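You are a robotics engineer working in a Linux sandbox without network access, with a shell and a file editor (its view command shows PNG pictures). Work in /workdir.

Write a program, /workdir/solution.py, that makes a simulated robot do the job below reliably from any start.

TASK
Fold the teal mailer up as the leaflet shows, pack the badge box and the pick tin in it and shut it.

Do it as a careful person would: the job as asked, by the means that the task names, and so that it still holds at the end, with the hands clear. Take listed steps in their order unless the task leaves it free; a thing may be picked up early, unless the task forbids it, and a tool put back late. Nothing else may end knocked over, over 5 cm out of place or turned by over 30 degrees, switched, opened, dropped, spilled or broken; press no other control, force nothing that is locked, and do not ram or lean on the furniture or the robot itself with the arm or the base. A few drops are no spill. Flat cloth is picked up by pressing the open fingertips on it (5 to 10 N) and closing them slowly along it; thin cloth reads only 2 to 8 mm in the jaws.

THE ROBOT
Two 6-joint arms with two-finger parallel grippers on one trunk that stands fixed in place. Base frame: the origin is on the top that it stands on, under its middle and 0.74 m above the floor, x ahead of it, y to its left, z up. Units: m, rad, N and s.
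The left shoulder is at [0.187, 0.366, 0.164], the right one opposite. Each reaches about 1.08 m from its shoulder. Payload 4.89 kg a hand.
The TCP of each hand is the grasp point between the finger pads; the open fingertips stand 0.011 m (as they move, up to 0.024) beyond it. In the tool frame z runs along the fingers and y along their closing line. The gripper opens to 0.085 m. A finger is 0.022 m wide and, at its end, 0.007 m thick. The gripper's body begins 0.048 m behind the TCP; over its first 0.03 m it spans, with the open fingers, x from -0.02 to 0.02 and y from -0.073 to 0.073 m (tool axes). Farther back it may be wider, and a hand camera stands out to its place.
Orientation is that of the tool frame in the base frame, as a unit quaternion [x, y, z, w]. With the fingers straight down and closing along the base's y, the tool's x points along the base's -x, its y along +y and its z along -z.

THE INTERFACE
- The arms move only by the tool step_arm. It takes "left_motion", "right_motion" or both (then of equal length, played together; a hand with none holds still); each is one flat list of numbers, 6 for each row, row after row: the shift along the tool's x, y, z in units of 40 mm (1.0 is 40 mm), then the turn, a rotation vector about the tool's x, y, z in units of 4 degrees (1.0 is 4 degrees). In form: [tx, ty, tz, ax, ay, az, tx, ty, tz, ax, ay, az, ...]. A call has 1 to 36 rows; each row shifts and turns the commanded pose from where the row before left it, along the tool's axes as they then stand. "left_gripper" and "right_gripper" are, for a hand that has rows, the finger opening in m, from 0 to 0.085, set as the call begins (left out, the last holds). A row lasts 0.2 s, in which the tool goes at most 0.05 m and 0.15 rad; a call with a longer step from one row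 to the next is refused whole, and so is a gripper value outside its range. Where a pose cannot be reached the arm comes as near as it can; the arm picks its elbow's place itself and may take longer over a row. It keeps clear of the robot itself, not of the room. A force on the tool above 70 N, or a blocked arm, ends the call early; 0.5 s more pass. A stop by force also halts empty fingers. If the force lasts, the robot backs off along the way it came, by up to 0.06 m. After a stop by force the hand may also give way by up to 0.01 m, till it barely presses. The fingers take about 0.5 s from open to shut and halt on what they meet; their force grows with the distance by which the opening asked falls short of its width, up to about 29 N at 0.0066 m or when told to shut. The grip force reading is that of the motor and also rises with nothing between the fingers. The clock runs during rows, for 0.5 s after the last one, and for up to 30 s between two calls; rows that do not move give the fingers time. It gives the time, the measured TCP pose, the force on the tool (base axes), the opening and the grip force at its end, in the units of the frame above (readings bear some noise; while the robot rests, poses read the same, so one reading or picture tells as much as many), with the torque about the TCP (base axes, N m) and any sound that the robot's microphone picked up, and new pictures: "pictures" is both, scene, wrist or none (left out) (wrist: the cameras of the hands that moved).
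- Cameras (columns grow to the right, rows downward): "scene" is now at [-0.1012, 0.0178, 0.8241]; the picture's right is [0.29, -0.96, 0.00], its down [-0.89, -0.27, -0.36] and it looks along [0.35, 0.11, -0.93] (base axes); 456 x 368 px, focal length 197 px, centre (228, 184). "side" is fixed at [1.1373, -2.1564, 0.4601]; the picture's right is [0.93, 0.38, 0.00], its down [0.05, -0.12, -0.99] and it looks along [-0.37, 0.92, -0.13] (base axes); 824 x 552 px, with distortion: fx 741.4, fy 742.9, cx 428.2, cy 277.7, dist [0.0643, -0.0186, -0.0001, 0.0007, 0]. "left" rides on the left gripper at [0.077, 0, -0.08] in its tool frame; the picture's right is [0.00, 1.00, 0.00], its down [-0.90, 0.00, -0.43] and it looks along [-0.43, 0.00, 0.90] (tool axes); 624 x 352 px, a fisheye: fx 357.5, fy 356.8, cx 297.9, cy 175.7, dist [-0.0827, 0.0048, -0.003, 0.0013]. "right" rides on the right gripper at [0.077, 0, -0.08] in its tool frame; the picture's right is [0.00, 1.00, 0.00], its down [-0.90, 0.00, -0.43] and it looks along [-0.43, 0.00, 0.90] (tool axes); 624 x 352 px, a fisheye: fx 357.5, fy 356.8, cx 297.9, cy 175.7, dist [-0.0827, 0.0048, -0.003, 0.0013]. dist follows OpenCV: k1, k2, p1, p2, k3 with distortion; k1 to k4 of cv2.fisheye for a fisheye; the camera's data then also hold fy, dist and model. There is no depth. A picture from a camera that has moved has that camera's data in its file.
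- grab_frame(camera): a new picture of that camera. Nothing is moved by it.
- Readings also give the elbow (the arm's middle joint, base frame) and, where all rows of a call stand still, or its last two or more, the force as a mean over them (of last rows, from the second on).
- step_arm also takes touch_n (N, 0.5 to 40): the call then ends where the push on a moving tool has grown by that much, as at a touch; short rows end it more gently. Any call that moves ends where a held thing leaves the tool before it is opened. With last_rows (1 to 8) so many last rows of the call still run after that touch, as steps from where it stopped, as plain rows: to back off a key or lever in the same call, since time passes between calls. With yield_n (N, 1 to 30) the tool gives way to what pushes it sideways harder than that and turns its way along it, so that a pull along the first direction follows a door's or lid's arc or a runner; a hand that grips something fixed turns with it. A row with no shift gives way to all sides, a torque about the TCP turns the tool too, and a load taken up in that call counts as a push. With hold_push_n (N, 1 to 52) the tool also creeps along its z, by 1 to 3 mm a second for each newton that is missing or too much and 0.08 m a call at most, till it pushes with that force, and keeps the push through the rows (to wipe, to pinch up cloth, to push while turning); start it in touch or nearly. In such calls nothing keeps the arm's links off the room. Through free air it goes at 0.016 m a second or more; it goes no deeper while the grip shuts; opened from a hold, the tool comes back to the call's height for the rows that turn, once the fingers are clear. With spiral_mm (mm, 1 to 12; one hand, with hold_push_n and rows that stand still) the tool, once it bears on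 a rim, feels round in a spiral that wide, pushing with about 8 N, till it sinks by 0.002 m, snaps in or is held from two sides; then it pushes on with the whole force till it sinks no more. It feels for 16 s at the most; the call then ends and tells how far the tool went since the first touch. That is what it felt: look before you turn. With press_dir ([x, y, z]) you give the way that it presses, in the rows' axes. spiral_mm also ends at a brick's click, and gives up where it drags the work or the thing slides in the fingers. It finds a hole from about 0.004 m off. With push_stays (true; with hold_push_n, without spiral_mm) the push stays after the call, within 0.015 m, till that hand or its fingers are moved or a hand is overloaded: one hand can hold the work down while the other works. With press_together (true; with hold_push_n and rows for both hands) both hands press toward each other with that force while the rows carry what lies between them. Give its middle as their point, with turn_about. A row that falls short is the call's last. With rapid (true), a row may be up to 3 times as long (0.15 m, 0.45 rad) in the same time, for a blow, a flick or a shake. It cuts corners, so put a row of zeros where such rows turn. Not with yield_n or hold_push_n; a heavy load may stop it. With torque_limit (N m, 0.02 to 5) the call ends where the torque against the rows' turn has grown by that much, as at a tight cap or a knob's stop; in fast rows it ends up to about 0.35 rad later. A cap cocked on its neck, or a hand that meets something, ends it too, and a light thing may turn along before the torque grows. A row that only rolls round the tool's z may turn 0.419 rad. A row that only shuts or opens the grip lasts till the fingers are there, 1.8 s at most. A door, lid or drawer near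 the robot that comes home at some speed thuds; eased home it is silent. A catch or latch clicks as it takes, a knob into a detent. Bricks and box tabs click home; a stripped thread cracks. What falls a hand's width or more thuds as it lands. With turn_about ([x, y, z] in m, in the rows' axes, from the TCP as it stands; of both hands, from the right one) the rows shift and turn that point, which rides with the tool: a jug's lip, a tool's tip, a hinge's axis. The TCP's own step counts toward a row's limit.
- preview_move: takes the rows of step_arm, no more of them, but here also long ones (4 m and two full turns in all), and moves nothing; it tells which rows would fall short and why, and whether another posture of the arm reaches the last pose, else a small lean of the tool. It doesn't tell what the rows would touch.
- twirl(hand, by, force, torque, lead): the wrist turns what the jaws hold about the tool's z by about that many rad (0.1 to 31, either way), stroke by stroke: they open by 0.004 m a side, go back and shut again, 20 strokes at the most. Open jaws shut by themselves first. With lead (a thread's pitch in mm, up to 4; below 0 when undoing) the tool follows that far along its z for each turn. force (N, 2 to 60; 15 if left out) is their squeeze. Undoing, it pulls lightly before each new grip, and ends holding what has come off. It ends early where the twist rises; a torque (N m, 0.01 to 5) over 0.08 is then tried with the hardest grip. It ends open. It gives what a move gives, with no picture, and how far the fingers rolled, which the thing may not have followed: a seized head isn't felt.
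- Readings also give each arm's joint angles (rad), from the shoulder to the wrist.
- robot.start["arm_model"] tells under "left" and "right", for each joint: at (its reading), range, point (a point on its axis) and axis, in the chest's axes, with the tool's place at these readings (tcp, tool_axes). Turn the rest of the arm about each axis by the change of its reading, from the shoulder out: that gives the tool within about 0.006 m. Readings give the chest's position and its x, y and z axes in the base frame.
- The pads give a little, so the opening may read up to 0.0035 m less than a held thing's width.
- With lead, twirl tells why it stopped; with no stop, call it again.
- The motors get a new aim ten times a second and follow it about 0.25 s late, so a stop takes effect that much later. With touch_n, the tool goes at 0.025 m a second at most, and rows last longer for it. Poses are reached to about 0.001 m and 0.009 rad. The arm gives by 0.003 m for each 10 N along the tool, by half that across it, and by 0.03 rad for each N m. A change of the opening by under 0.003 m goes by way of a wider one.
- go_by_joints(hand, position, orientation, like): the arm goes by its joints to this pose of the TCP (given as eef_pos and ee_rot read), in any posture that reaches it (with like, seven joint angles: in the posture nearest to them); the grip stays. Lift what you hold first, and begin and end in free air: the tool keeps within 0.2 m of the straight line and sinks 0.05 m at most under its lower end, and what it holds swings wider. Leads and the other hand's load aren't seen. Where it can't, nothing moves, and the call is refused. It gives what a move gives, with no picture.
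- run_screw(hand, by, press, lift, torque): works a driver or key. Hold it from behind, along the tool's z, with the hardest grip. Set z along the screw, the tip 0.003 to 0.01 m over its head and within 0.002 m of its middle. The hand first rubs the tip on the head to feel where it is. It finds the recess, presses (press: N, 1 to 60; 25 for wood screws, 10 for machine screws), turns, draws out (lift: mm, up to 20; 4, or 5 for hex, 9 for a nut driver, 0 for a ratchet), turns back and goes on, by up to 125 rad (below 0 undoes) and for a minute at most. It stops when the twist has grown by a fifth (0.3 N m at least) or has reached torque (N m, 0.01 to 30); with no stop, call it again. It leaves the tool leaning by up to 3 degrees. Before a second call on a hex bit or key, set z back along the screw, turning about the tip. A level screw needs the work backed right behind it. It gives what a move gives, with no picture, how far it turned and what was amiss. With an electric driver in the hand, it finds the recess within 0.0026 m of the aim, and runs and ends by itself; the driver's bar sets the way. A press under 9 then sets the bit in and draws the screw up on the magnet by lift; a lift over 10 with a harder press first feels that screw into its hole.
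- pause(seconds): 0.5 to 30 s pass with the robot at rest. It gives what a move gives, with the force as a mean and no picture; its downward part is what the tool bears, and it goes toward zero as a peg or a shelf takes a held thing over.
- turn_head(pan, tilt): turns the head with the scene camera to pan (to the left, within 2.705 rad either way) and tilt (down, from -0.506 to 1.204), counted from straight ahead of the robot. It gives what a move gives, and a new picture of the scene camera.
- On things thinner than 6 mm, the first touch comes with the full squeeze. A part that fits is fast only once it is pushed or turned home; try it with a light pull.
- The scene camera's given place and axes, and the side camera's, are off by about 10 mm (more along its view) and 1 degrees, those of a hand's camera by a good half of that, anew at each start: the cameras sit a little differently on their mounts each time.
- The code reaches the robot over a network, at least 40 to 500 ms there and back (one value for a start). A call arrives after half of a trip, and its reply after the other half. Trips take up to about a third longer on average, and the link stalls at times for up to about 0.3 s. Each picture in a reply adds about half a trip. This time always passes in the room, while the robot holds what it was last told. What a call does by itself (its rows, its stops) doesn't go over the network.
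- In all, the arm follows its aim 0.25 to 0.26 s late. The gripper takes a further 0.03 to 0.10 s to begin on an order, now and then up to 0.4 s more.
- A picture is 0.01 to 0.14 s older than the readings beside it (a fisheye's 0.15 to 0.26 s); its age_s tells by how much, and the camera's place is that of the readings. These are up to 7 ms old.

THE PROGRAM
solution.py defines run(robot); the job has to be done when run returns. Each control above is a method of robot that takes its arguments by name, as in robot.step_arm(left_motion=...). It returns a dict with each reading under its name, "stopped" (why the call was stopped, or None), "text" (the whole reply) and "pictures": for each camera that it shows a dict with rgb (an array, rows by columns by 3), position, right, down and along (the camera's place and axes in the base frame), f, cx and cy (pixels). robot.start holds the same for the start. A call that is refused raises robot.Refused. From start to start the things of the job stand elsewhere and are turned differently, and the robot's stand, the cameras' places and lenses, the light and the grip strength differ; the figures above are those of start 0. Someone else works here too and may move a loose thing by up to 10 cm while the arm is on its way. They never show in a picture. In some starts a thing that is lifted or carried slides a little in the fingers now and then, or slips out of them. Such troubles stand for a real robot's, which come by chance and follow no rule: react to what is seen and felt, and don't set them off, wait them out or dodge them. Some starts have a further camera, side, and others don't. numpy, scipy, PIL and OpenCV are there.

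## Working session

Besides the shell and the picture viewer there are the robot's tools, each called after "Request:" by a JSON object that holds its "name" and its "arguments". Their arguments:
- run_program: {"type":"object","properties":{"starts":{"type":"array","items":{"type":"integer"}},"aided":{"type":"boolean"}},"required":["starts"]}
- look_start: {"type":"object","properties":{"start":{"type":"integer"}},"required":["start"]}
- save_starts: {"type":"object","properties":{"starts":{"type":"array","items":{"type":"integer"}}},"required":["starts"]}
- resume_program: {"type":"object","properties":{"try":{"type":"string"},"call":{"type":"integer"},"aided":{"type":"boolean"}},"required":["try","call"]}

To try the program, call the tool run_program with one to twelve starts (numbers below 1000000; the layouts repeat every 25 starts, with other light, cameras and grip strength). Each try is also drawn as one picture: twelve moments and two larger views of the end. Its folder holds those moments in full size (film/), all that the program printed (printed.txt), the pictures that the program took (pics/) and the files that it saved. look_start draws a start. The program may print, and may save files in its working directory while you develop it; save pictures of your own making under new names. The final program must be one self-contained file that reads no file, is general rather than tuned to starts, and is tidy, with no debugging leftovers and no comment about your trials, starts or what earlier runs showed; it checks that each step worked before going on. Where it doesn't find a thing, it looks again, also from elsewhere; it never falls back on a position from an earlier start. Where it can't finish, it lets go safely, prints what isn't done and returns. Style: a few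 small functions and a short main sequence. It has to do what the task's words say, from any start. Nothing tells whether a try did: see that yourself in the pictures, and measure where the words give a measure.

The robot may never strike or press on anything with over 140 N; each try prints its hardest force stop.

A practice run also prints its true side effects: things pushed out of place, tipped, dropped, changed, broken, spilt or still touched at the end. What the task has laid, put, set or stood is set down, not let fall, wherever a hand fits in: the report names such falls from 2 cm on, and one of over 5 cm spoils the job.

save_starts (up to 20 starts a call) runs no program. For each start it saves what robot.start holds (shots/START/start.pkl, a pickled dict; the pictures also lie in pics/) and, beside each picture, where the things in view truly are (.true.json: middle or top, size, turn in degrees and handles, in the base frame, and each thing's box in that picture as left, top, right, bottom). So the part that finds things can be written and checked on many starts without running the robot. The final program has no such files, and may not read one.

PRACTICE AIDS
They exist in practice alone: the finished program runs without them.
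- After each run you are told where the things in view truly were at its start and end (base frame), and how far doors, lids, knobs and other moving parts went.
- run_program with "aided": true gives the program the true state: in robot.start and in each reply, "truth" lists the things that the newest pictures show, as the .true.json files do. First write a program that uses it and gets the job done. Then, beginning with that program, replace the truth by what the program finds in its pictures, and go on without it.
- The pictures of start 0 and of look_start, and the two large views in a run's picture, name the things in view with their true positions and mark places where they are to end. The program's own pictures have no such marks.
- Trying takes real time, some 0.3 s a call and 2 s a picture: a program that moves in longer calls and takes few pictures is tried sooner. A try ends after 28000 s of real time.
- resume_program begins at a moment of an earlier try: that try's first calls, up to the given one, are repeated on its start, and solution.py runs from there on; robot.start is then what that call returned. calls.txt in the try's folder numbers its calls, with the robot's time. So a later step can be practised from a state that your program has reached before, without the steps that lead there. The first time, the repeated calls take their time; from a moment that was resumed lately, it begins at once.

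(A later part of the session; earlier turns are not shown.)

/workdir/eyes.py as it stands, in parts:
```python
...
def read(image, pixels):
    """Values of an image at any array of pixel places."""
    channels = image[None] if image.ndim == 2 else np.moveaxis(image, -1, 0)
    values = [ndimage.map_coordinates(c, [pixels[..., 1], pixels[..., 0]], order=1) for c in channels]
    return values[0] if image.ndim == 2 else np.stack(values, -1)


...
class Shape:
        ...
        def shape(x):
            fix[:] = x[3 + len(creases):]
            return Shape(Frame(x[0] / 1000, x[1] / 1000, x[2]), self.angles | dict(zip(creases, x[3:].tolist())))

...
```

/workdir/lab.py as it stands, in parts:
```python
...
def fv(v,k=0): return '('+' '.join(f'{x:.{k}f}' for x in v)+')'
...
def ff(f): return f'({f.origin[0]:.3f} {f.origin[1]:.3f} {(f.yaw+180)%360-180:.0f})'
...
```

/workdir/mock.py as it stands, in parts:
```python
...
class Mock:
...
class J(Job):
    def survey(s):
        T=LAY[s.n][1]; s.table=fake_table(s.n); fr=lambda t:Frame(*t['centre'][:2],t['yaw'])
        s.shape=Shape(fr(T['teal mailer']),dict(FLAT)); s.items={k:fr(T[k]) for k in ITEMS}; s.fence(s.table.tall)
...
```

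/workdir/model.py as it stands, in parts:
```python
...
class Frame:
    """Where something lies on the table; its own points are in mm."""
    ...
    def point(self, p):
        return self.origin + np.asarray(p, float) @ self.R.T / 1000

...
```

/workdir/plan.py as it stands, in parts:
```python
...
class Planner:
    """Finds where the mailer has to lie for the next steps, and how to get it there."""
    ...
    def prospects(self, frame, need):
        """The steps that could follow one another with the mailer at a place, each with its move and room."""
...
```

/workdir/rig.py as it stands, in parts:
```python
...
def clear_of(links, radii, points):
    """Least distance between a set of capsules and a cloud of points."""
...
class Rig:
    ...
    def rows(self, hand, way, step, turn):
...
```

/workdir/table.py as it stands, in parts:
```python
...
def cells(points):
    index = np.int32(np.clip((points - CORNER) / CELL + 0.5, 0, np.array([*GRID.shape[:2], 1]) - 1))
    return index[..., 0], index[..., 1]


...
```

```bash
cd /workdir && cat eyes.py table.py mock.py lab.py
```

```text
CAMERA, GAZE = np.array([0.077, 0, -0.08]), unit([-0.32, 0, 0.95])


def viewpoint(target, azimuth, lean, distance):
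    """The pose in which a hand's camera sees a point from a side, clear of the fingers."""
    side = heading(X, azimuth, Y)
    R = attitude(side, lean * side)
    return target - R @ (distance * GAZE + CAMERA), R


class View:
    """A hand camera's picture. fix corrects the camera's place (mm) and axes (degrees); links hide parts of it."""

    def __init__(self, picture, fix, links, radii):
        self.picture, self.fix = picture, fix
        self.rgb = cv2.GaussianBlur(picture["rgb"].astype(np.float32), (0, 0), 0.7)
        red, green, blue = cv2.split(self.rgb)
        self.greener = green - red
        self.teal = np.clip((green - red - np.maximum(0, blue - green)) / (green + 10), -0.2, 0.7)
        hidden, (eye, axes) = np.zeros(red.shape, np.uint8), self.camera()
        for (a, b), radius in zip(links, radii):
            line = np.linspace(a, b, int(np.linalg.norm(b - a) / radius * 3) + 2)
            for pixel, way in zip(self.project(line), line - eye):
                if way @ axes[:, 2] > max(radius, 0.4 * np.linalg.norm(way)):
                    size = picture["f"] * (radius + 0.004) / np.linalg.norm(way)
                    cv2.circle(hidden, np.int32(pixel).tolist(), int(1.1 * size) + 2, 1, -1)
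        self.open = np.float32(1 - hidden)

    def camera(self):
        axes = np.column_stack([self.picture[key] for key in ("right", "down", "along")])
        return self.picture["position"] + axes @ self.fix[:3] / 1000, axes @ turned(self.fix[3:], 1)

    def project(self, points):
        lens, (eye, axes) = self.picture, self.camera()
        q = (points - eye) @ axes
        off = np.hypot(q[..., :1], q[..., 1:2]) + 1e-12
        angle = np.minimum(np.arctan2(off, q[..., 2:]), 1.25)
        scale = angle * np.polyval([*lens["dist"][3::-1], 1], angle ** 2) / off
        return q[..., :2] * scale * [lens["f"], lens["fy"]] + [lens["cx"], lens["cy"]]

    def sees(self, pixels):
        return read(self.open, pixels) > 0.99


def read(image, pixels):
    """Values of an image at any array of pixel places."""
    channels = image[None] if image.ndim == 2 else np.moveaxis(image, -1, 0)
    values = [ndimage.map_coordinates(c, [pixels[..., 1], pixels[..., 0]], order=1) for c in channels]
    return values[0] if image.ndim == 2 else np.stack(values, -1)


def chart():
    """A map of the flat blank with each panel's number, in half millimetres, and points along the panels' edges."""
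    numbers, edges = np.full((1200, 1200), -1, np.int16), []
    for number, (*_, outline) in enumerate(PANELS.values()):
        corners = np.array(outline, np.float32)
        cv2.fillPoly(numbers, [np.int32(corners[:, ::-1] * 32 + 9600)], number, shift=4)
        for a, b in zip(corners, np.roll(corners, -1, 0)):
            count = int(np.linalg.norm(b - a) / 7 + 0.5)
            out = np.sign(cv2.contourArea(corners, True)) * unit([b[1] - a[1], a[0] - b[0]])
            edges += [(number, *(a + (b - a) * (i + 0.5) / count), *out) for i in range(count)]
    edges = np.array(edges)
    beyond = np.int32((edges[:, 1:3] + 0.9 * edges[:, 3:]) * 2 + 600.5)
    return numbers, np.int32(edges[:, 0]), edges[:, 1:3], edges[:, 3:], numbers[tuple(beyond.T)] < 0


NUMBERS, EDGE_PANEL, EDGE_POINT, EDGE_OUT, EDGE_CUT = chart()


class Shape:
    """The mailer as it lies and is folded, for comparing with pictures."""

    def __init__(self, frame, angles):
        self.frame, self.angles = frame, angles
        R, t = (np.array(v) for v in zip(*placed(angles).values()))
        self.R, self.t = frame.R @ R, frame.point(t)

    def faces(self, eye):
        """The origins of those faces of the panels that are turned to the eye."""
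        return self.t + 0.0015 * self.R[:, :, 2] * np.sign(dot(eye - self.t, self.R[:, :, 2]))[:, None]

    def edges(self, eye):
        return self.faces(eye)[EDGE_PANEL] + np.einsum("nij,nj->ni", self.R[EDGE_PANEL, :, :2], EDGE_POINT) / 1000

    def depths(self, eye, points):
        """How far from the eye the ray to each point meets each panel."""
        start = np.einsum("pi,pij->pj", eye - self.faces(eye), self.R)[:, None]
        rays = unit(points - eye) @ self.R
        far = -start[..., 2] / (rays[..., 2] + 1e-12)
        cell = np.int32(np.clip((start + far[..., None] * rays)[..., :2] * 2000 + 600.5, 0, 1199))
        return np.where((NUMBERS[cell[..., 0], cell[..., 1]] == np.arange(len(PANELS))[:, None]) & (far > 0), far, 9)

    def outline(self, view):
        """The edge points at which teal should end in a view: their numbers, pixels and outward directions,
        and for a bare cut edge in front of more card, how many pixels further out teal should be back."""
        eye, R = view.camera()[0], self.R[EDGE_PANEL, :, :2]
        points, out = self.edges(eye), np.einsum("nij,nj->ni", R, EDGE_OUT)
        ray, far = unit(points - eye), np.linalg.norm(points - eye, axis=1)
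        side = unit(np.cross(ray, np.einsum("nij,nj->ni", R, EDGE_OUT[:, ::-1] * [-1, 1])))
        pixel = far / view.picture["f"]
        side *= (pixel * np.sign(dot(side, out)))[:, None]
        within, beyond = self.depths(eye, points - 2.5 * side), self.depths(eye, points + 2 * side).min(0)
        cut, pixels = -0.003 * dot(ray, out) / pixel, view.project(points)
        cut_shows = EDGE_CUT & (cut > 1.5) & (beyond > far)
        shown = np.flatnonzero((within.argmin(0) == EDGE_PANEL) & (within.min(0) < 9)
                               & ((beyond == 9) | cut_shows) & view.sees(pixels))
        resumes = np.where(beyond < 9, cut + 2.5, -1.5)
        return shown, pixels[shown], unit(view.project(points + side) - pixels + 1e-9)[shown], resumes[shown]

    def matches(self, view, reach):
        """For each outline point, how many pixels further out teal really ends, and how clearly (0 to 1)."""
        shown, pixels, out, resumes = self.outline(view)
        steps = np.arange(-reach - 1.5, reach + 1.6, 0.5)
        line = pixels[:, None] + steps[:, None] * out[:, None]
        teal, greener = read(view.teal, line), read(view.greener, line)
        drop = np.maximum(teal[:, :-6] - teal[:, 6:], 0) * (teal[:, :-6] > 0.2) * view.sees(line[:, 6:])
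        drop *= read(view.teal, line[:, 3:-3] + (resumes[:, None] * out)[:, None]) > 0.2
        best = (drop * (1 - 0.5 * (steps[3:-3] / reach) ** 2)).argmax(1)
        weight = np.maximum(greener[:, :-6] - greener[:, 6:], 1e-3) ** 3 * (abs(np.arange(drop.shape[1]) - best[:, None]) <= 4)
        offset = weight @ steps[3:-3] / weight.sum(1)
        clear = np.clip((drop[np.arange(len(best)), best] - 0.12) / 0.18, 0, 1)
        return shown, pixels + offset[:, None] * out, out, clear

    def agreement(self, views, reach=1.5):
        """For each outline point in the views, whether teal ends there."""
        return np.concatenate([self.matches(view, reach)[3] for view in views])

    def score(self, views):
        return (self.agreement(views) - 0.5).sum()

    def shows_in(self, views, share, reach=1.5):
        agreement = self.agreement(views, reach)
        return len(agreement) > 30 and agreement.mean() > share

    def stays_in(self, views):
        """Whether the views show the mailer where this shape has it."""
        new = self.refined(views, unsure(self.angles))
        corners = [(x, y, 0) for x in (-83, 83) for y in (-52, 52)]
        return new.shows_in(views, 0.45, 5) and np.abs(new.frame.point(corners) - self.frame.point(corners)).max() < 0.0055

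    def refined(self, views, creases=(), fix=np.zeros(0), reaches=(12, 8, 5, 3, 3, 2)):
        """The nearest shape whose edges lie on those in the views; a camera's fix is adjusted in place."""
        def shape(x):
            fix[:] = x[3 + len(creases):]
            return Shape(Frame(x[0] / 1000, x[1] / 1000, x[2]), self.angles | dict(zip(creases, x[3:].tolist())))

        def misses(x):
            new = shape(x)
            return np.concatenate([dot(view.project(new.edges(view.camera()[0])[shown]) - goal, out)
                                   for view, (shown, goal, out, _) in zip(views, found)])

        x = np.r_[self.frame.origin[:2] * 1000, self.frame.yaw, [self.angles.get(name, 0) for name in creases], fix]
        prior = np.r_[x[:len(x) - len(fix)], 0 * fix]
        firm = np.r_[[30] * 3, [4] * len(creases), np.resize([3] * 3 + [0.3] * 3, len(fix))] ** -2.0
        for reach in reaches:
            found = [shape(x).matches(view, reach) for view in views]
            clear, miss, step = np.concatenate([f[3] for f in found]), misses(x), 0 * x
            slope = np.column_stack([misses(x + d) - miss for d in np.eye(len(x)) * 0.02]) / 0.02
            for spread in np.linspace(reach / 2, max(reach / 4, 0.7), 5):
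                weighted = slope.T * clear / (1 + ((miss + slope @ step) / spread) ** 2) ** 2
                step = -np.linalg.solve(weighted @ slope + np.diag(firm), weighted @ miss + firm * (x - prior))
            x = x + step
        return shape(x)

    def scanned(self, views, crease, values):
        shapes = (Shape(self.frame, self.angles | {crease: a}) for a in values)
        return max(shapes, key=lambda new: new.score(views) - 0.03 * abs(new.angles[crease] - self.angles[crease]))

    def evidence(self, views, panel):
        """How many points on a panel's edges the views bear out."""
        found = [self.matches(view, 1.5) for view in views]
        return sum(clear[EDGE_PANEL[shown] == list(PANELS).index(panel)].sum() for shown, _, _, clear in found)

    def sought(self, views, shifts, turns):
        """The shape moved to where it covers most teal, among so many shifts (m) and turns (degrees)."""
        points, best = surface(self.angles)[::2], (-np.inf, None)
        middle = self.frame.point(points.mean(0) * [1, 1, 0])
        shifts = np.array(list(itertools.product(shifts, shifts, [0])))
        images = [cv2.GaussianBlur((np.float32(view.teal > 0.25) - 0.5) * view.open, (0, 0), 3) for view in views]
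        for yaw in self.frame.yaw + turns:
            spun = Frame(0, 0, yaw).point(points)
            origins = middle - spun.mean(0) * [1, 1, 0] + shifts
            cover = sum(read(image, view.project(spun + origins[:, None])).sum(1) for view, image in zip(views, images))
            if cover.max() > best[0]:
                best = cover.max(), Frame(*origins[cover.argmax(), :2], yaw)
        return Shape(best[1], self.angles)

    def fitted(self, views, changed):
        """The shape that the views show, given one near it and the creases that may stand anywhere."""
        walls, fits = [name for name in ("front", "back") if name in unsure(self.angles) and name not in changed], []
        for shape in (self, self.refined(views)):
            for crease in (*walls, *changed):
                most = 184 - round(shape.angles["back"]) if crease == "lid" else 130
                shape = shape.scanned(views, crease, range(-11, most, 3))
            fits.append(shape.refined(views, unsure(shape.angles, changed), reaches=(8, 5, 3, 3, 2)))
        return max(fits, key=lambda new: new.score(views))
CELL, CORNER = 0.01, np.array([-0.4, -1.0, 0])
GRID = CORNER + CELL * np.moveaxis(np.mgrid[:140, :200, :1], 0, -1)[:, :, 0]
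WOOD = (0.18, 0.31)
ITEMS = {"badge box": (92, 50, 17), "pick tin": (75, 46, 16)}


def tint(rgb):
    """Colour without brightness: how much redder than green, and greener than blue."""
    return -np.diff(np.log(rgb + 8), axis=-1)


def cells(points):
    index = np.int32(np.clip((points - CORNER) / CELL + 0.5, 0, np.array([*GRID.shape[:2], 1]) - 1))
    return index[..., 0], index[..., 1]


def votes(views, images, points):
    """For each point, the sum of what the views show there."""
    return sum(read(image, view.project(points)) for view, image in zip(views, images))


def table_masks(views):
    """For the views of one camera, where they show bare wood, and where paper (1) or something else (-1)."""
    tints = [tint(view.rgb) for view in views]
    stand = GRID[(abs(GRID - [0.1, 0, 0]) < [0.13, 0.5, 1]).all(-1)]
    near = np.vstack([read(t, view.project(stand)) for view, t in zip(views, tints)])
    wood, bare, paper = np.median(np.vstack([WOOD, near[(abs(near - WOOD) < 0.12).all(-1)]]), 0), [], []
    for view, off in zip(views, tints - wood):
        bare.append(view.open * (abs(off) < [0.08, 0.12]).all(-1))
        pale = ((off < [-0.04, -0.13]) & (off > [-0.3, -0.45])).all(-1) & (view.rgb[..., 1] > 40)
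        pale = cv2.morphologyEx(np.uint8(pale), cv2.MORPH_OPEN, np.ones((5, 5)))
        pale = cv2.morphologyEx(pale, cv2.MORPH_CLOSE, np.ones((35, 35)))
        drawn = cv2.blur(np.float32(pale & (view.teal > 0.04)) * view.open, (71, 71)) > 0.04
        worth = np.select([bare[-1] > 0, drawn & (view.rgb[..., 1] > 40), pale > 0], [-1, 1, 0.1], -0.7)
        paper.append(cv2.GaussianBlur(view.open * worth, (0, 0), 2))
    return bare, paper


def tent(along, across):
    """Points on the leaflet, which stands like a tent (mm)."""
    x, y = np.mgrid[-210:210:along * 1j, -1:1:across * 1j].reshape(2, -1)
    return np.column_stack([x, np.interp(y, (-1, 0, 1), (-88, 40, 96)), 265 * (1 - abs(y))])


def leaflet_in(views, paper, centres):
    """Where the leaflet covers most paper in the views, given places where it may stand; or None."""
    small, points = [image[::4, ::4] for image in paper], tent(7, 7)

    def cover(place):
        outlines = [cv2.convexHull(np.int32(view.project(Frame(*place).point(points)) * 4)) for view in views]
        return sum(image[cv2.fillConvexPoly(np.zeros(image.shape, np.uint8), outline, 1, shift=4) > 0].sum()
                   for image, outline in zip(small, outlines))

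    def climbed(place):
        for size in (1, 1, 1, 1, 0.5, 0.5, 0.5, 0.25, 0.25, 0.12):
            for step in np.diag([0.02, 0.02, 8]) * size:
                place = max((place, place + step, place - step), key=cover)
        return place

    if not len(centres):
        return None
    fits = lambda yaw: votes(views, paper, Frame(0, 0, yaw).point(points * 0.93) + centres[:, None]).sum(1)
    starts = sorted((np.r_[centres[fits(yaw).argmax(), :2], yaw] for yaw in range(0, 360, 15)), key=cover)
    best = max(map(climbed, starts[-4:]), key=cover)
    return Frame(*best) if cover(best) > 400 else None


class Table:
    """The table top as both hands' views show it: its extent, the leaflet, and what else covers it."""

    def __init__(self, left, right):
        views, (bare, paper) = left + right, (a + b for a, b in zip(table_masks(left), table_masks(right)))
        wood = ndimage.binary_opening(votes(views, bare, GRID) > 0.5, iterations=2)
        card = votes(views, [view.open * (view.teal > 0.2) for view in views], GRID) > 0.1
        labels, _ = ndimage.label(ndimage.binary_closing(wood | card, iterations=2))
        corners = cv2.findNonZero(np.uint8(wood & (labels == np.bincount(labels[wood]).argmax())))
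        top = cv2.fillConvexPoly(np.zeros(wood.shape, np.uint8), cv2.convexHull(corners), 1) > 0
        self.inset = ndimage.distance_transform_edt(top) * CELL
        likely = top & (votes(views, paper, GRID + 0.13 * UP) > 0.1)
        self.leaflet = leaflet_in(views, paper, GRID[::3, ::3][likely[::3, ::3]])
        self.tall = self.leaflet.point(tent(13, 15)) if self.leaflet else np.zeros((0, 3))
        seen = votes(views, [view.open for view in views], GRID) > 0.9
        self.covered = ndimage.binary_opening((self.inset > 0.025) & seen & ~wood & ~card, iterations=2)
        teal = ndimage.uniform_filter(top * votes(views, [view.open * (view.teal > 0.25) for view in views], GRID), 25)
        self.tealest = GRID[np.unravel_index(teal.argmax(), teal.shape)]

    def forget(self, places):
        """Count the table as bare around some places."""
        for place in places:
            self.covered &= np.linalg.norm(GRID - place.origin, axis=-1) > 0.08

    def clutter(self, items):
        """Points on everything but the mailer, given where the items now lie."""
        points = [self.tall, GRID[::2, ::2][self.covered[::2, ::2]] + 0.03 * UP]
        for name, frame in items.items():
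            length, width, height = ITEMS[name]
            points.append(frame.point(np.mgrid[-0.5:0.5:5j, -0.5:0.5:3j, 1:2].reshape(3, -1).T * [length, width, height]))
        return np.vstack(points)


def item_in(view, name, table, centre, radius, floor=0):
    """Where an item lies, within a radius of a point, on something so many mm high; None unless it shows whole."""
    length, width, height = ITEMS[name]
    step, count = radius / 150, 150
    offsets = np.moveaxis(np.mgrid[-count:count + 1, -count:count + 1, :1], 0, -1)[:, :, 0]
    points = centre * [1, 1, 0] + offsets * step + UP * (floor + 0.7 * height) / 1000
    pixels = view.project(points)
    red, yellow = np.moveaxis(tint(read(view.rgb, pixels)), -1, 0)
    colour = (yellow > 0.65) & (red < 0.4) if name == "badge box" else (red > 0.62) & (yellow > -0.12)
    colour = ndimage.binary_closing(colour & (table.inset[cells(points)] > 0), iterations=int(0.005 / step) + 1)
    labels, _ = ndimage.label(colour)
    for number in 1 + np.flatnonzero(np.bincount(labels.ravel())[1:] * step ** 2 > 0.4e-6 * length * width):
        (row, column), size, angle = cv2.minAreaRect(np.float32(np.argwhere(labels == number)))
        extra = np.sort(size)[::-1] * step * 1000 - [length, width]
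        if (extra > -8).all() and (extra < 22).all() and view.sees(pixels[ndimage.binary_dilation(labels == number)]).all():
            return Frame(*centre[:2] + (np.array([row, column]) - count) * step, angle + 90 * (size[0] < size[1]))
    return None
# kinematic stand-in for the robot and perfect eyes, to test planning offline:  python mock.py 0 1 2 ...
exec(open('/workdir/lab.py').read())
import copy,sys,traceback,contextlib
LAY=pickle.load(open('/workdir/tmp/layouts.pkl','rb'))
class Mock:
    class Refused(Exception): pass
    def __init__(s,n=4):
        s.start=pickle.load(open(f'/workdir/shots/{n}/start.pkl','rb')); s.r=dict(s.start); s.t=0
    def pause(s,seconds): s.t+=seconds; return s.r
    def step_arm(s,**k):
        r=dict(s.r); r['stopped']=None; r['text']='heard: click, click' if k.get('hold_push_n')==35 else ''
        for h in HANDS:
            if h+'_motion' not in k: continue
            p=np.array(r[h+'_eef_pos']); R=Rotation.from_quat(r[h+'_ee_rot']).as_matrix()
            rows=np.reshape(k[h+'_motion'],(-1,6))
            for row in rows: p=p+R@row[:3]*0.04; R=R@Rotation.from_rotvec(row[3:]*np.radians(4)).as_matrix()
            r[h+'_eef_pos']=p; r[h+'_ee_rot']=Rotation.from_matrix(R).as_quat(); r[h+'_finger_gap']=k[h+'_gripper']; r[h+'_force']=[0,0,0]
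            s.t+=0.2*len(rows)+0.6
        if k.get('touch_n')==3: r['stopped']='touch'
        s.r=r; return r
EDGE=[.37,.39,.47,.32,.49,.36,.41,.36,.49,.32,.31,.74,.35,.39,.43,.37,.39,.33,.75,0,0,.44,.41,.36,.33]
def fake_table(n):
    t=Table.__new__(Table); L={11:(.55,-.146,-96),18:(.563,-.179,-83)}.get(n,(EDGE[n]-0.68,0,90))
    t.inset=np.maximum(0,np.min([GRID[...,0]-EDGE[n]+0.8,EDGE[n]-0.01-GRID[...,0],0.6-abs(GRID[...,1]-L[1])],0))
    if n in(19,20): t.inset,L=pickle.load(open(f'/workdir/tmp/table{n}.pkl','rb'))
    t.leaflet=Frame(*L); t.tall=t.leaflet.point(tent(13,15)); t.covered=np.zeros(GRID.shape[:2],bool); return t
def item_in(view,name,table,centre,radius,floor=0): return view.items.get(name)
Shape.stays_in=lambda s,v:True; Shape.evidence=lambda s,v,n:99
class J(Job):
    def survey(s):
        T=LAY[s.n][1]; s.table=fake_table(s.n); fr=lambda t:Frame(*t['centre'][:2],t['yaw'])
        s.shape=Shape(fr(T['teal mailer']),dict(FLAT)); s.items={k:fr(T[k]) for k in ITEMS}; s.fence(s.table.tall)
    def calibrate(s):
        for azimuth, lean in ((45, -15), (135, 10), (90, -15), (0, 10))*s.looks:
            s.watch_from((azimuth, azimuth + 180),s.shape.frame.point((0, 50, 0)) + 0.08 * heading(X, azimuth + 6 * lean, Y), lean, 0.45)
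    def view(s,h): return s
    def watch(s,*a): return Job.watch(s,*a) if s.looks else [s]
    def arrange(s,goals):
        t=time.process_time()
        try: Job.arrange(s,goals)
        except Stuck: s.log.append('@'+traceback.extract_stack()[-3].name); c=copy.copy(s); c.__dict__={k:v for k,v in s.__dict__.items() if not callable(v)}; pickle.dump((c,goals),open(f'/workdir/tmp/stuck{s.n}.pkl','wb')); raise
        t=time.process_time()-t
        if t>5: s.log.append(f'[route {t:.0f}s]')
    def measure(s,views,guesses,changed):
        g=guesses[-1]; d=s.random.normal(0,1,3)*([0.004,0.004,1] if g.frame is not guesses[0].frame else [0.002,0.002,0.7]); A=dict(g.angles)
        if any('ear' in c for c in changed): A[changed[0].split()[0]]=75
        s.shape=Shape(Frame(*(np.array(xyy(g.frame))+d)),A); return True
    def holds(s,h): return True
    def carry(s,name,hand,pick,put,goal):
        Job.carry(s,name,hand,pick,put,goal); s.items[name]=goal if abs(pick.plans[0][0].poses[0][1][1,0])<0.1 else Frame(*goal.origin[:2],goal.yaw+90); s.log.append(f'{name[:5]}:{hand[0]}'+('' if goal is s.shape.frame else ff(goal)))
    def recover(s,why):
        s.log.append(f'[STUCK {why}]')
        if sum('STUCK' in l for l in s.log)>1: raise Stuck('twice')
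        with contextlib.redirect_stdout(None): Job.recover(s,'')
    def perform(s,move):
        c=move.cast(s.arms,s.shape.frame,s.table.clutter(s.items)); s.log.append(f'{c[1][0]}{c[0]*1000:.0f}'); Job.perform(s,move)
def one(n,looks=1,seed=0):
    j=J(Mock(n)); j.n=n; j.log=[]; j.looks=looks; j.random=np.random.default_rng(seed); t0=time.process_time(); done=[]
    try:
        j.survey(); j.log.append(ff(j.shape.frame)); j.calibrate()
        while pending(j.shape.angles,j.items) and len(done)<30:
            t=time.process_time(); done.append(j.advance()); t=time.process_time()-t
            j.log.append((done[-1].replace('front ear','eF').replace('back ear','eB') if done[-1]!='slide' else 'SLIDE'+ff(j.shape.frame))+(f'<{t:.0f}s>' if t>12 else '')+',')
        end='OK' if len(done)<30 else 'LOOP'
    except Stuck as e: end=f'FAIL {e} pending {pending(j.shape.angles,j.items)}'
    except Exception: end=traceback.format_exc()[-600:]
    print(n,end,f'slides {done.count("slide")} robot {j.robot.t:.0f} cpu {time.process_time()-t0:.0f} |',' '.join(j.log),flush=True); return j
if __name__=='__main__' and len(sys.argv)>1:
    for n in sys.argv[2:]: one(int(n),int(sys.argv[1]))
import itertools, cv2, time, pickle
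from scipy import ndimage
from functools import partial
from contextlib import suppress
for _f in('kin','rig','model','moves','eyes','table','plan','job'): exec(compile(open(f'/workdir/{_f}.py').read(),_f+'.py','exec'))
np.set_printoptions(precision=3,suppress=True,linewidth=200)
_st=pickle.load(open('/workdir/shots/4/start.pkl','rb'))
ARMS={h:Arm(_st['arm_model'][h],np.array(_st['chest position'])) for h in HANDS}
FLAT=dict.fromkeys(CREASES,0)
def fv(v,k=0): return '('+' '.join(f'{x:.{k}f}' for x in v)+')'
def xyy(f): return (*f.origin[:2],f.yaw)
def ff(f): return f'({f.origin[0]:.3f} {f.origin[1]:.3f} {(f.yaw+180)%360-180:.0f})'
def why(move,frame,plans=None):
    for h in HANDS:
        for i,(p,R,gap) in enumerate(move.keys):
            if plans and i not in plans: continue
            A=ARMS[h]; q=A.joints(frame.point(p*1000),frame.R@R); L=capsules(A,q,gap); card=move.standing
            lim=np.minimum(q-A.range[:,0],A.range[:,1]-q); low=(L[...,2].min(-1)-LINK_RADII)[:,BULKY].min(-1); cd=clear_of(L[:,3:8],LINK_RADII[3:8],frame.point(card[card[:,2]>70]))
            print(h,i,'nan',np.isnan(q).any(1).sum(),'lim',np.degrees(np.nanmin(lim,0)).round(),'jump',np.degrees(np.nanmax(abs(np.diff(q,axis=0)))).round(),'post %.0f own %.0f low %.0f@%d card %.0f'%(1000*np.nanmin(apart(L[:,2:],LINK_RADII[2:],POST,POST_RADII)),1000*np.nanmin(apart(L[:,6:],LINK_RADII[6:],L[:,:3],LINK_RADII[:3])),1000*np.nanmin(low),np.nanargmin(low),1000*np.nanmin(cd)))
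EARS=FLAT|{'front':75,'back':75,'lid':3,'tuck':12}|{w+' ear'+m:86 for w in('front','back') for m in'+-'}
def pairs(move,frame,top=3):
    out=[]
    for h in HANDS:
        o=ARMS[opposite(h)]; p,R=move.holds.tcp; qo=o.joints(frame.point(p*1000),frame.R@R); Lo=capsules(o,qo,0); fo=freedom(o,qo,Lo)
        for i,(p,R,gap) in enumerate(move.keys):
            A=ARMS[h]; q=A.joints(frame.point(p*1000),frame.R@R); L=capsules(A,q,gap)
            if freedom(A,q,L).min()<0: continue
            for j in np.flatnonzero(fo>0):
                d=apart(L[:,2:],LINK_RADII[2:],Lo[j,2:],LINK_RADII[2:]); k=d.argmin()
                c=min(((apart(L[k,a:a+1],LINK_RADII[a:a+1],Lo[j,b:b+1],LINK_RADII[b:b+1]),a,b) for a in range(2,13) for b in range(2,13)))
                out.append((round(1000*d.min()),h,i,'key',k,fv(p[k]*1000),'caps',c[1:],'hold',fv(move.holds.poses[j][0]),fv(move.holds.poses[j][1][:,0],1),fv(-move.holds.poses[j][1][:2,2],2),round(1000*fo[j])))
    for o in sorted(out,reverse=True)[:top]: print(*o)
```

```bash
cd /workdir && export OMP_NUM_THREADS=1 OPENBLAS_NUM_THREADS=1 && (timeout 560 python mock.py 1 3 5 9 11 17 0 2 4 6 7 8 12 > tmp/mA.txt 2>&1 &) ; timeout 560 python mock.py 1 18 20 24 1 13 14 15 16 21 22 23 > tmp/mB.txt 2>&1; sleep 5; cat tmp/mA.txt tmp/mB.txt | cut -c1-420
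```

```text
3 OK slides 5 robot 919 cpu 47 | (0.221 0.157 71) r41 SLIDE(0.204 0.120 65), l29 tuck, l24 back, r28 front, l5 eF+, r8 eF-, l46 SLIDE(0.183 0.109 118), r23 eB-, r9 SLIDE(0.182 0.092 -7), r26 eB+, l88 SLIDE(0.195 0.083 76), l6 wall+, l43 SLIDE(0.190 0.062 104)<15s>, r31 wall-, badge:l pack, pick :r(0.180 0.280 167) pack, pick :r pack, l37 wing+, r35 wing-, r26 bend, r26 shut,
5 OK slides 4 robot 853 cpu 59 | (0.269 0.132 125) l56 SLIDE(0.188 0.097 175)<23s>, r29 tuck, r35 back, l20 front, r27 eB-, r16 eF-, l35 SLIDE(0.217 -0.001 124), l21 eF+, l97 SLIDE(0.230 0.003 57), l24 eB+, l16 wall+, l78 SLIDE(0.223 0.014 99)<13s>, r22 wall-, badge:l pack, pick :r pack, l53 wing+, r62 wing-, r49 bend, r31 shut,
9 OK slides 5 robot 948 cpu 55 | (0.165 -0.057 65) l29 SLIDE(0.188 -0.075 123), r33 tuck, r13 back, r15 front, l5 eF+, r8 eF-, r56 SLIDE(0.171 -0.103 180), l23 eB-, l13 SLIDE(0.166 0.072 -58)<19s>, r14 eB+, l6 SLIDE(0.186 0.101 173), r4 wall-, l49 SLIDE(0.194 0.013 77), l14 wall+, badge:l pack, pick :r(0.030 0.260 18) pack, pick :r pack, l42 wing+, r11 wing-, r29 bend, r31 shut,
11 OK slides 4 robot 809 cpu 59 | (0.058 -0.150 -83) r24 SLIDE(0.194 -0.071 -136)<29s>, r24 tuck, l25 back, l28 front, l27 eB-, r8 eF+, l41 eF-, r27 SLIDE(0.222 0.003 -46)<13s>, r23 eB+, r75 SLIDE(0.256 -0.056 -104), l12 wall-, l80 SLIDE(0.259 -0.007 -38), r21 wall+, badge:r pack, pick :r pack, l23 wing+, l44 wing-, r27 bend, r31 shut,
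17 OK slides 4 robot 855 cpu 92 | (0.173 -0.079 118) l24 SLIDE(0.204 -0.104 116), r35 tuck, r22 back, r28 front, l5 eF+, r8 eF-, l54 SLIDE(0.196 -0.166 166), l22 eB-, l64 @perform [STUCK the arms did not get to their places] SLIDE(0.202 -0.083 60)<59s>, l22 eB+, l7 wall+, l55 SLIDE(0.197 -0.020 104), r23 wall-, badge:l(0.180 -0.250 6) pack, badge:l pack, pick :r(0.230 0.210 121) pack, pick :l pack, l22 wing+, r50 win
0 OK slides 3 robot 865 cpu 38 | (0.263 0.006 72) l44 SLIDE(0.236 0.043 55)<13s>, l30 tuck, l14 back, r41 front, l33 eB+, l20 eF+, r32 eF-, l87 SLIDE(0.236 0.055 119), r25 eB-, r16 wall-, l88 SLIDE(0.243 0.062 80), l29 wall+, badge:l(0.240 -0.240 49) pack, badge:l pack, pick :r(0.260 0.270 136) pack, pick :r pack, l34 wing+, r35 wing-, r49 bend, r31 shut,
2 OK slides 1 robot 718 cpu 26 | (0.337 0.056 78) l20 tuck, l49 back, r41 front, l5 eF+, r8 eF-, l116 SLIDE(0.349 0.125 60)<16s>, l38 eB+, r30 eB-, l16 wall+, r29 wall-, badge:l pack, pick :r pack, l75 wing+, r62 wing-, r23 bend, r2 shut,
4 OK slides 1 robot 712 cpu 22 | (0.301 0.001 112) r4 tuck, r29 back, r28 front, r24 eB-, l46 eF+, r27 eF-, l116 SLIDE(0.358 -0.013 79), l24 eB+, l16 wall+, r22 wall-, badge:l pack, pick :l pack, l75 wing+, r75 wing-, r49 bend, r31 shut,
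6 OK slides 1 robot 768 cpu 18 | (0.266 0.124 79) l23 tuck, l18 back, r28 front, l5 eF+, r8 eF-, l86 SLIDE(0.302 0.169 69), l10 eB+, r22 eB-, l16 wall+, r40 wall-, badge:l pack, pick :r(0.110 0.230 23) pack, pick :r pack, l11 wing+, r46 wing-, r24 bend, l29 shut,
18 OK slides 2 robot 831 cpu 45 | (0.111 -0.192 -118) l22 SLIDE(0.197 -0.080 -142)<23s>, r50 tuck, l35 back, l37 front, l15 eB-, r3 eF+, l40 eF-, l31 SLIDE(0.286 -0.137 111), l12 eB+, l16 wall+, r40 wall-, badge:r pack, pick :r(0.340 -0.630 77) pack, pick :r pack, l38 wing+, r18 wing-, r25 bend, r29 shut,
20 OK slides 2 robot 816 cpu 52 | (0.369 -0.093 24) r65 SLIDE(0.348 -0.105 4)<35s>, l37 tuck, l40 back, r13 front, r13 eB+, l16 eF+, l12 eF-, l49 SLIDE(0.405 -0.108 -27), r18 eB-, r13 wall+, r7 wall-, badge:l pack, pick :l pack, r56 wing+, l48 wing-, r33 bend, r12 shut,
24 FAIL there is no place for the mailer where the arms can work on it pending ['tuck'] slides 0 robot 48 cpu 5 | (0.194 0.071 125)
1 OK slides 3 robot 852 cpu 58 | (0.214 0.048 105) r60 SLIDE(0.240 0.062 56)<25s>, l24 tuck, l14 back, r41 front, l20 eB+, l20 eF+, r41 eF-, l81 SLIDE(0.246 0.080 113), r22 eB-, r16 wall-, l111 SLIDE(0.265 0.072 85), l24 wall+, badge:l pack, pick :r(0.230 0.270 44) pack, pick :r pack, l25 wing+, r61 wing-, r49 bend, r31 shut,
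13 OK slides 3 robot 788 cpu 47 | (0.240 -0.003 72) l44 SLIDE(0.262 0.011 51), l29 tuck, l44 SLIDE(0.281 0.034 61), l16 back, r41 front, l35 eB+, l22 eF+, l97 SLIDE(0.287 0.126 73)<18s>, r11 eB-, r42 eF-, l16 wall+, r13 wall-, badge:l pack, pick :r pack, l24 wing+, r22 wing-, r35 bend, r20 shut,
14 OK slides 1 robot 738 cpu 23 | (0.295 -0.065 111) r16 tuck, r22 back, r27 front, r9 eB-, l46 eF+, r22 eF-, l116 SLIDE(0.316 -0.105 85)<14s>, l16 eB+, l16 wall+, r9 wall-, badge:l pack, pick :r pack, l75 wing+, r29 wing-, r49 bend, r31 shut,
15 OK slides 3 robot 848 cpu 51 | (0.203 -0.005 89) r65 SLIDE(0.243 0.064 58)<25s>, l26 tuck, l14 back, r41 front, l8 eB+, l21 eF+, r42 eF-, l80 SLIDE(0.245 0.068 115), r22 eB-, r16 wall-, l99 SLIDE(0.264 0.079 83), l29 wall+, badge:l(0.130 -0.250 142) pack, badge:l pack, pick :r pack, l31 wing+, r58 wing-, r49 bend, r31 shut,
16 OK slides 2 robot 794 cpu 39 | (0.255 -0.002 92) r65 SLIDE(0.238 0.071 57)<19s>, l24 tuck, l22 back, r41 front, l17 eB+, l18 eF+, r28 eF-, l93 SLIDE(0.284 0.133 74), r13 eB-, l16 wall+, r24 wall-, badge:l pack, pick :l(0.100 0.200 118) pack, pick :r pack, l13 wing+, r33 wing-, r34 bend, r18 shut,
21 OK slides 1 robot 713 cpu 22 | (0.263 0.097 81) l28 tuck, l32 back, r28 front, l5 eF+, r8 eF-, l94 SLIDE(0.302 0.143 65), l19 eB+, r19 eB-, l16 wall+, r29 wall-, badge:l pack, pick :r pack, l34 wing+, r40 wing-, r26 bend, r5 shut,
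22 OK slides 2 robot 746 cpu 44 | (0.242 0.042 91) r65 SLIDE(0.293 0.096 65)<20s>, l23 tuck, l37 back, r39 front, l13 eB+, l20 eF+, r2 eB-, r42 eF-, l16 wall+, l73 SLIDE(0.300 0.109 80)<15s>, r28 wall-, badge:l pack, pick :r pack, l40 wing+, r73 wing-, r49 bend, r31 shut,
23 OK slides 3 robot 823 cpu 48 | (0.240 0.068 68) l34 SLIDE(0.230 0.068 53)<24s>, l10 tuck, l19 back, r41 front, l28 eB+, l18 eF+, r40 eF-, l75 SLIDE(0.230 0.077 114), r14 eB-, r14 wall-, l81 SLIDE(0.234 0.035 80), l26 wall+, badge:l pack, pick :r(0.240 0.260 0) pack, pick :r pack, l42 wing+, r29 wing-, r49 bend, r31 shut,
```

```bash
cd /workdir && export OMP_NUM_THREADS=1 OPENBLAS_NUM_THREADS=1 && cat > tmp/m4.py <<'EOF'
__name__='x'; exec(open('/workdir/mock.py').read())
import collections
for n in (10,24,3,9):
    j=J(Mock(n)); j.n=n; j.survey(); P=Planner(j.arms,j.table,j.items,j.shape.frame,j.shape.angles)
    print(n,ff(j.shape.frame),{k:ff(v) for k,v in j.items.items()},'offset',j.arms['left'].offset)
    rng=np.random.default_rng(0); rows=[]
    for p in np.c_[rng.uniform(0.05,0.33,30000),rng.uniform(-.3,.3,30000),rng.uniform(-180,180,30000)]:
        f=Frame(*p); pts=np.maximum(f.point(P.points),[-9,-9,0.06])
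        sp=P.space[cells(pts)].min()-0.015
        if sp<0: continue
        post=clear_of(POST,POST_RADII,pts)+0.005
        foot=P.table.inset[cells(f.point(P.footing))].min()
        if foot<=0 or post<0: continue
        h=P.table.inset[cells(f.point([(-137,-20,0),(137,-20,0),(0,150,0)]))]
        high=f.point(P.high); sw=min(np.linalg.norm(high-a.base,axis=1).min()-a.offset-0.06 for a in j.arms.values())
        rows.append((*p,sp,post,foot,*h,sw))
    R=np.array(rows); print(len(R),'foot>.02',(R[:,5]>.02).sum(),'sw',(R[:,9]>0).sum(),'foot&sw',((R[:,5]>.02)&(R[:,9]>0)).sum(),'foot1&sw',((R[:,5]>.005)&(R[:,9]>0)).sum(),'all',((R[:,5:9].min(1)>.02)&(R[:,9]>0)).sum())
    ok=R[(R[:,9]>0)&(R[:,5]>0.005)]
    c=collections.Counter((int(r[2]//20*20),int(np.sign(r[1]))) for r in ok); print(sorted(c.items()))
    P.leeway=lambda *a:1
    res=[]
    for r in ok[:250]:
        st=P.prospects(Frame(*r[:3]),0.004); res.append((len(st),r,list(st)))
    res.sort(key=lambda t:-t[0])
    for k,r,st in res[:12]: print(k,fv(r[:2],3),round(r[2]),fv(r[3:]*1000),st[3:])
    print(collections.Counter(k for k,_,_ in res))
EOF
time python tmp/m4.py
```

```text
10 (0.193 -0.048 66) {'badge box': '(0.216 -0.325 -43)', 'pick tin': '(0.086 0.295 -57)'} offset 0.13401906198317984
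326 foot>.02 152 sw 326 foot&sw 152 foot1&sw 326 all 1
[((-180, 1), 9), ((-160, 1), 1), ((-140, -1), 22), ((-140, 1), 3), ((-120, -1), 51), ((-120, 1), 41), ((-100, -1), 30), ((-100, 1), 77), ((-80, -1), 16), ((-80, 1), 33), ((-60, -1), 2), ((-60, 1), 10), ((-40, 1), 8), ((-20, -1), 11), ((0, -1), 6), ((120, -1), 2), ((160, 1), 4)]
6 (0.204 -0.028) -123 (74 12 10 40 190 0 93) ['back ear-', 'front ear+', 'front ear-']
6 (0.195 0.059) -48 (7 15 10 210 30 0 53) ['back ear+', 'front ear+', 'front ear-']
6 (0.190 -0.048) -125 (42 10 20 50 210 0 67) ['back ear-', 'front ear+', 'front ear-']
6 (0.174 0.051) -53 (7 1 40 220 60 10 55) ['back ear+', 'front ear+', 'front ear-']
6 (0.190 -0.036) -124 (57 6 20 50 200 0 78) ['back ear-', 'front ear+', 'front ear-']
6 (0.194 -0.049) -131 (30 9 20 30 210 0 63) ['back ear-', 'front ear+', 'front ear-']
5 (0.205 -0.084) 123 (25 7 10 0 150 220 50) ['front ear+', 'front ear-']
5 (0.199 0.037) -50 (15 7 10 210 30 0 76) ['back ear+', 'front ear+']
5 (0.209 0.020) -56 (35 12 10 180 30 0 102) ['front ear+', 'front ear-']
5 (0.208 -0.086) -124 (26 44 10 30 190 0 46) ['back ear-', 'front ear-']
5 (0.195 -0.098) -2 (56 1 20 240 0 100 208) ['back ear+', 'front ear+']
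5 (0.208 0.002) -62 (52 10 10 170 50 0 124) ['front ear+', 'front ear-']
Counter({0: 169, 5: 40, 3: 23, 4: 12, 6: 6})
24 (0.194 0.071 125) {'badge box': '(0.151 -0.262 -165)', 'pick tin': '(0.283 0.316 -57)'} offset 0.1339686459004765
408 foot>.02 188 sw 407 foot&sw 187 foot1&sw 318 all 10
[((-180, 1), 23), ((-160, -1), 1), ((-140, -1), 9), ((-140, 1), 11), ((-120, -1), 4), ((-120, 1), 22), ((-100, -1), 10), ((-100, 1), 78), ((-80, -1), 20), ((-80, 1), 73), ((-60, -1), 9), ((-60, 1), 16), ((-40, -1), 1), ((-40, 1), 1), ((-20, -1), 5), ((0, -1), 6), ((20, -1), 2), ((20, 1), 1), ((40, 1), 4), ((60, 1), 1), ((160, 1), 21)]
6 (0.204 -0.028) -123 (7 12 30 60 210 0 93) ['back ear-', 'front ear+', 'front ear-']
6 (0.195 0.059) -48 (5 15 30 230 50 10 54) ['back ear+', 'front ear+', 'front ear-']
6 (0.226 0.070) -180 (17 1 10 0 230 90 222) ['back ear-', 'front ear+', 'front ear-']
6 (0.174 0.051) -53 (13 1 60 240 80 30 55) ['back ear+', 'front ear+', 'front ear-']
6 (0.190 -0.036) -124 (5 6 40 70 220 10 78) ['back ear-', 'front ear+', 'front ear-']
6 (0.194 -0.049) -131 (7 9 40 50 230 10 63) ['back ear-', 'front ear+', 'front ear-']
6 (0.219 0.040) -63 (35 34 20 180 60 0 99) ['back ear+', 'front ear+', 'front ear-']
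6 (0.224 0.040) -54 (13 30 10 190 30 0 90) ['back ear+', 'front ear+', 'front ear-']
6 (0.221 0.032) -56 (26 26 10 190 40 0 97) ['back ear+', 'front ear+', 'front ear-']
5 (0.228 -0.059) 3 (45 1 10 230 0 100 215) ['back ear+', 'front ear+']
5 (0.199 0.037) -50 (13 7 30 230 50 10 76) ['back ear+', 'front ear+']
5 (0.225 -0.001) -51 (46 9 10 200 20 0 122) ['back ear+', 'front ear+']
Counter({0: 158, 5: 51, 4: 31, 6: 9, 3: 1})
3 (0.221 0.157 71) {'badge box': '(0.151 -0.234 -153)', 'pick tin': '(0.210 0.399 -170)'} offset 0.13398390424919193
746 foot>.02 348 sw 681 foot&sw 296 foot1&sw 535 all 56
[((-180, 1), 58), ((-160, 1), 45), ((-140, 1), 18), ((-120, 1), 64), ((-100, -1), 1), ((-100, 1), 99), ((-80, -1), 6), ((-80, 1), 111), ((-60, -1), 4), ((-60, 1), 51), ((-40, 1), 26), ((-20, 1), 1), ((0, -1), 1), ((40, 1), 8), ((60, 1), 15), ((80, 1), 2), ((160, 1), 25)]
6 (0.195 0.055) -52 (77 15 30 220 50 0 60) ['back ear+', 'front ear+', 'front ear-']
6 (0.213 0.062) -47 (87 28 10 200 20 0 58) ['back ear+', 'front ear+', 'front ear-']
6 (0.195 0.059) -48 (80 15 20 220 40 0 53) ['back ear+', 'front ear+', 'front ear-']
6 (0.174 0.051) -53 (65 1 50 230 70 20 55) ['back ear+', 'front ear+', 'front ear-']
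5 (0.202 0.068) -53 (87 28 20 210 40 0 54) ['back ear+', 'front ear+']
5 (0.207 0.061) -22 (36 5 10 240 0 50 58) ['back ear+', 'front ear+']
5 (0.152 0.095) -31 (15 3 60 290 50 80 7) ['back ear+', 'front ear+']
5 (0.199 0.037) -50 (61 7 20 220 40 0 76) ['back ear+', 'front ear+']
5 (0.159 0.100) -32 (15 10 60 280 50 70 3) ['back ear+', 'front ear+']
5 (0.209 0.020) -56 (39 12 20 190 40 0 102) ['front ear+', 'front ear-']
5 (0.195 0.066) -55 (77 24 30 210 50 0 54) ['back ear+', 'front ear+']
5 (0.203 0.096) 67 (55 4 30 140 40 250 26) ['front ear+', 'front ear-']
Counter({0: 161, 5: 57, 3: 16, 4: 12, 6: 4})
9 (0.165 -0.057 65) {'badge box': '(0.203 -0.327 0)', 'pick tin': '(0.180 0.351 78)'} offset 0.13400978226043833
715 foot>.02 302 sw 701 foot&sw 291 foot1&sw 536 all 23
[((-180, 1), 34), ((-160, -1), 3), ((-160, 1), 6), ((-140, -1), 28), ((-140, 1), 8), ((-120, -1), 57), ((-120, 1), 57), ((-100, -1), 40), ((-100, 1), 72), ((-80, -1), 20), ((-80, 1), 64), ((-60, -1), 11), ((-60, 1), 50), ((-40, 1), 8), ((-20, -1), 24), ((0, -1), 14), ((20, -1), 1), ((40, 1), 8), ((60, 1), 13), ((100, -1), 1), ((120, -1), 3), ((160, 1), 14)]
6 (0.195 0.055) -52 (63 15 30 220 50 0 60) ['back ear+', 'front ear+', 'front ear-']
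6 (0.204 -0.028) -123 (66 12 20 50 200 0 93) ['back ear-', 'front ear+', 'front ear-']
6 (0.213 0.062) -47 (57 28 10 200 20 0 59) ['back ear+', 'front ear+', 'front ear-']
6 (0.195 0.059) -48 (56 15 20 220 40 0 54) ['back ear+', 'front ear+', 'front ear-']
6 (0.190 -0.048) -125 (30 10 30 60 220 0 66) ['back ear-', 'front ear+', 'front ear-']
6 (0.174 0.051) -53 (57 1 50 230 70 20 55) ['back ear+', 'front ear+', 'front ear-']
5 (0.202 0.068) -53 (57 28 20 210 40 0 54) ['back ear+', 'front ear+']
5 (0.205 -0.084) 123 (21 7 20 10 160 230 50) ['front ear+', 'front ear-']
5 (0.207 0.061) -22 (17 5 10 240 0 50 58) ['back ear+', 'front ear+']
5 (0.211 -0.135) 6 (35 5 10 230 0 110 155) ['back ear+', 'front ear+']
5 (0.199 0.037) -50 (74 7 20 220 40 0 76) ['back ear+', 'front ear+']
5 (0.209 0.020) -56 (87 12 20 190 40 0 102) ['front ear+', 'front ear-']
Counter({0: 158, 5: 62, 4: 12, 3: 12, 6: 6})
real	1m27.125s
user	1m26.233s
sys	0m0.555s
```

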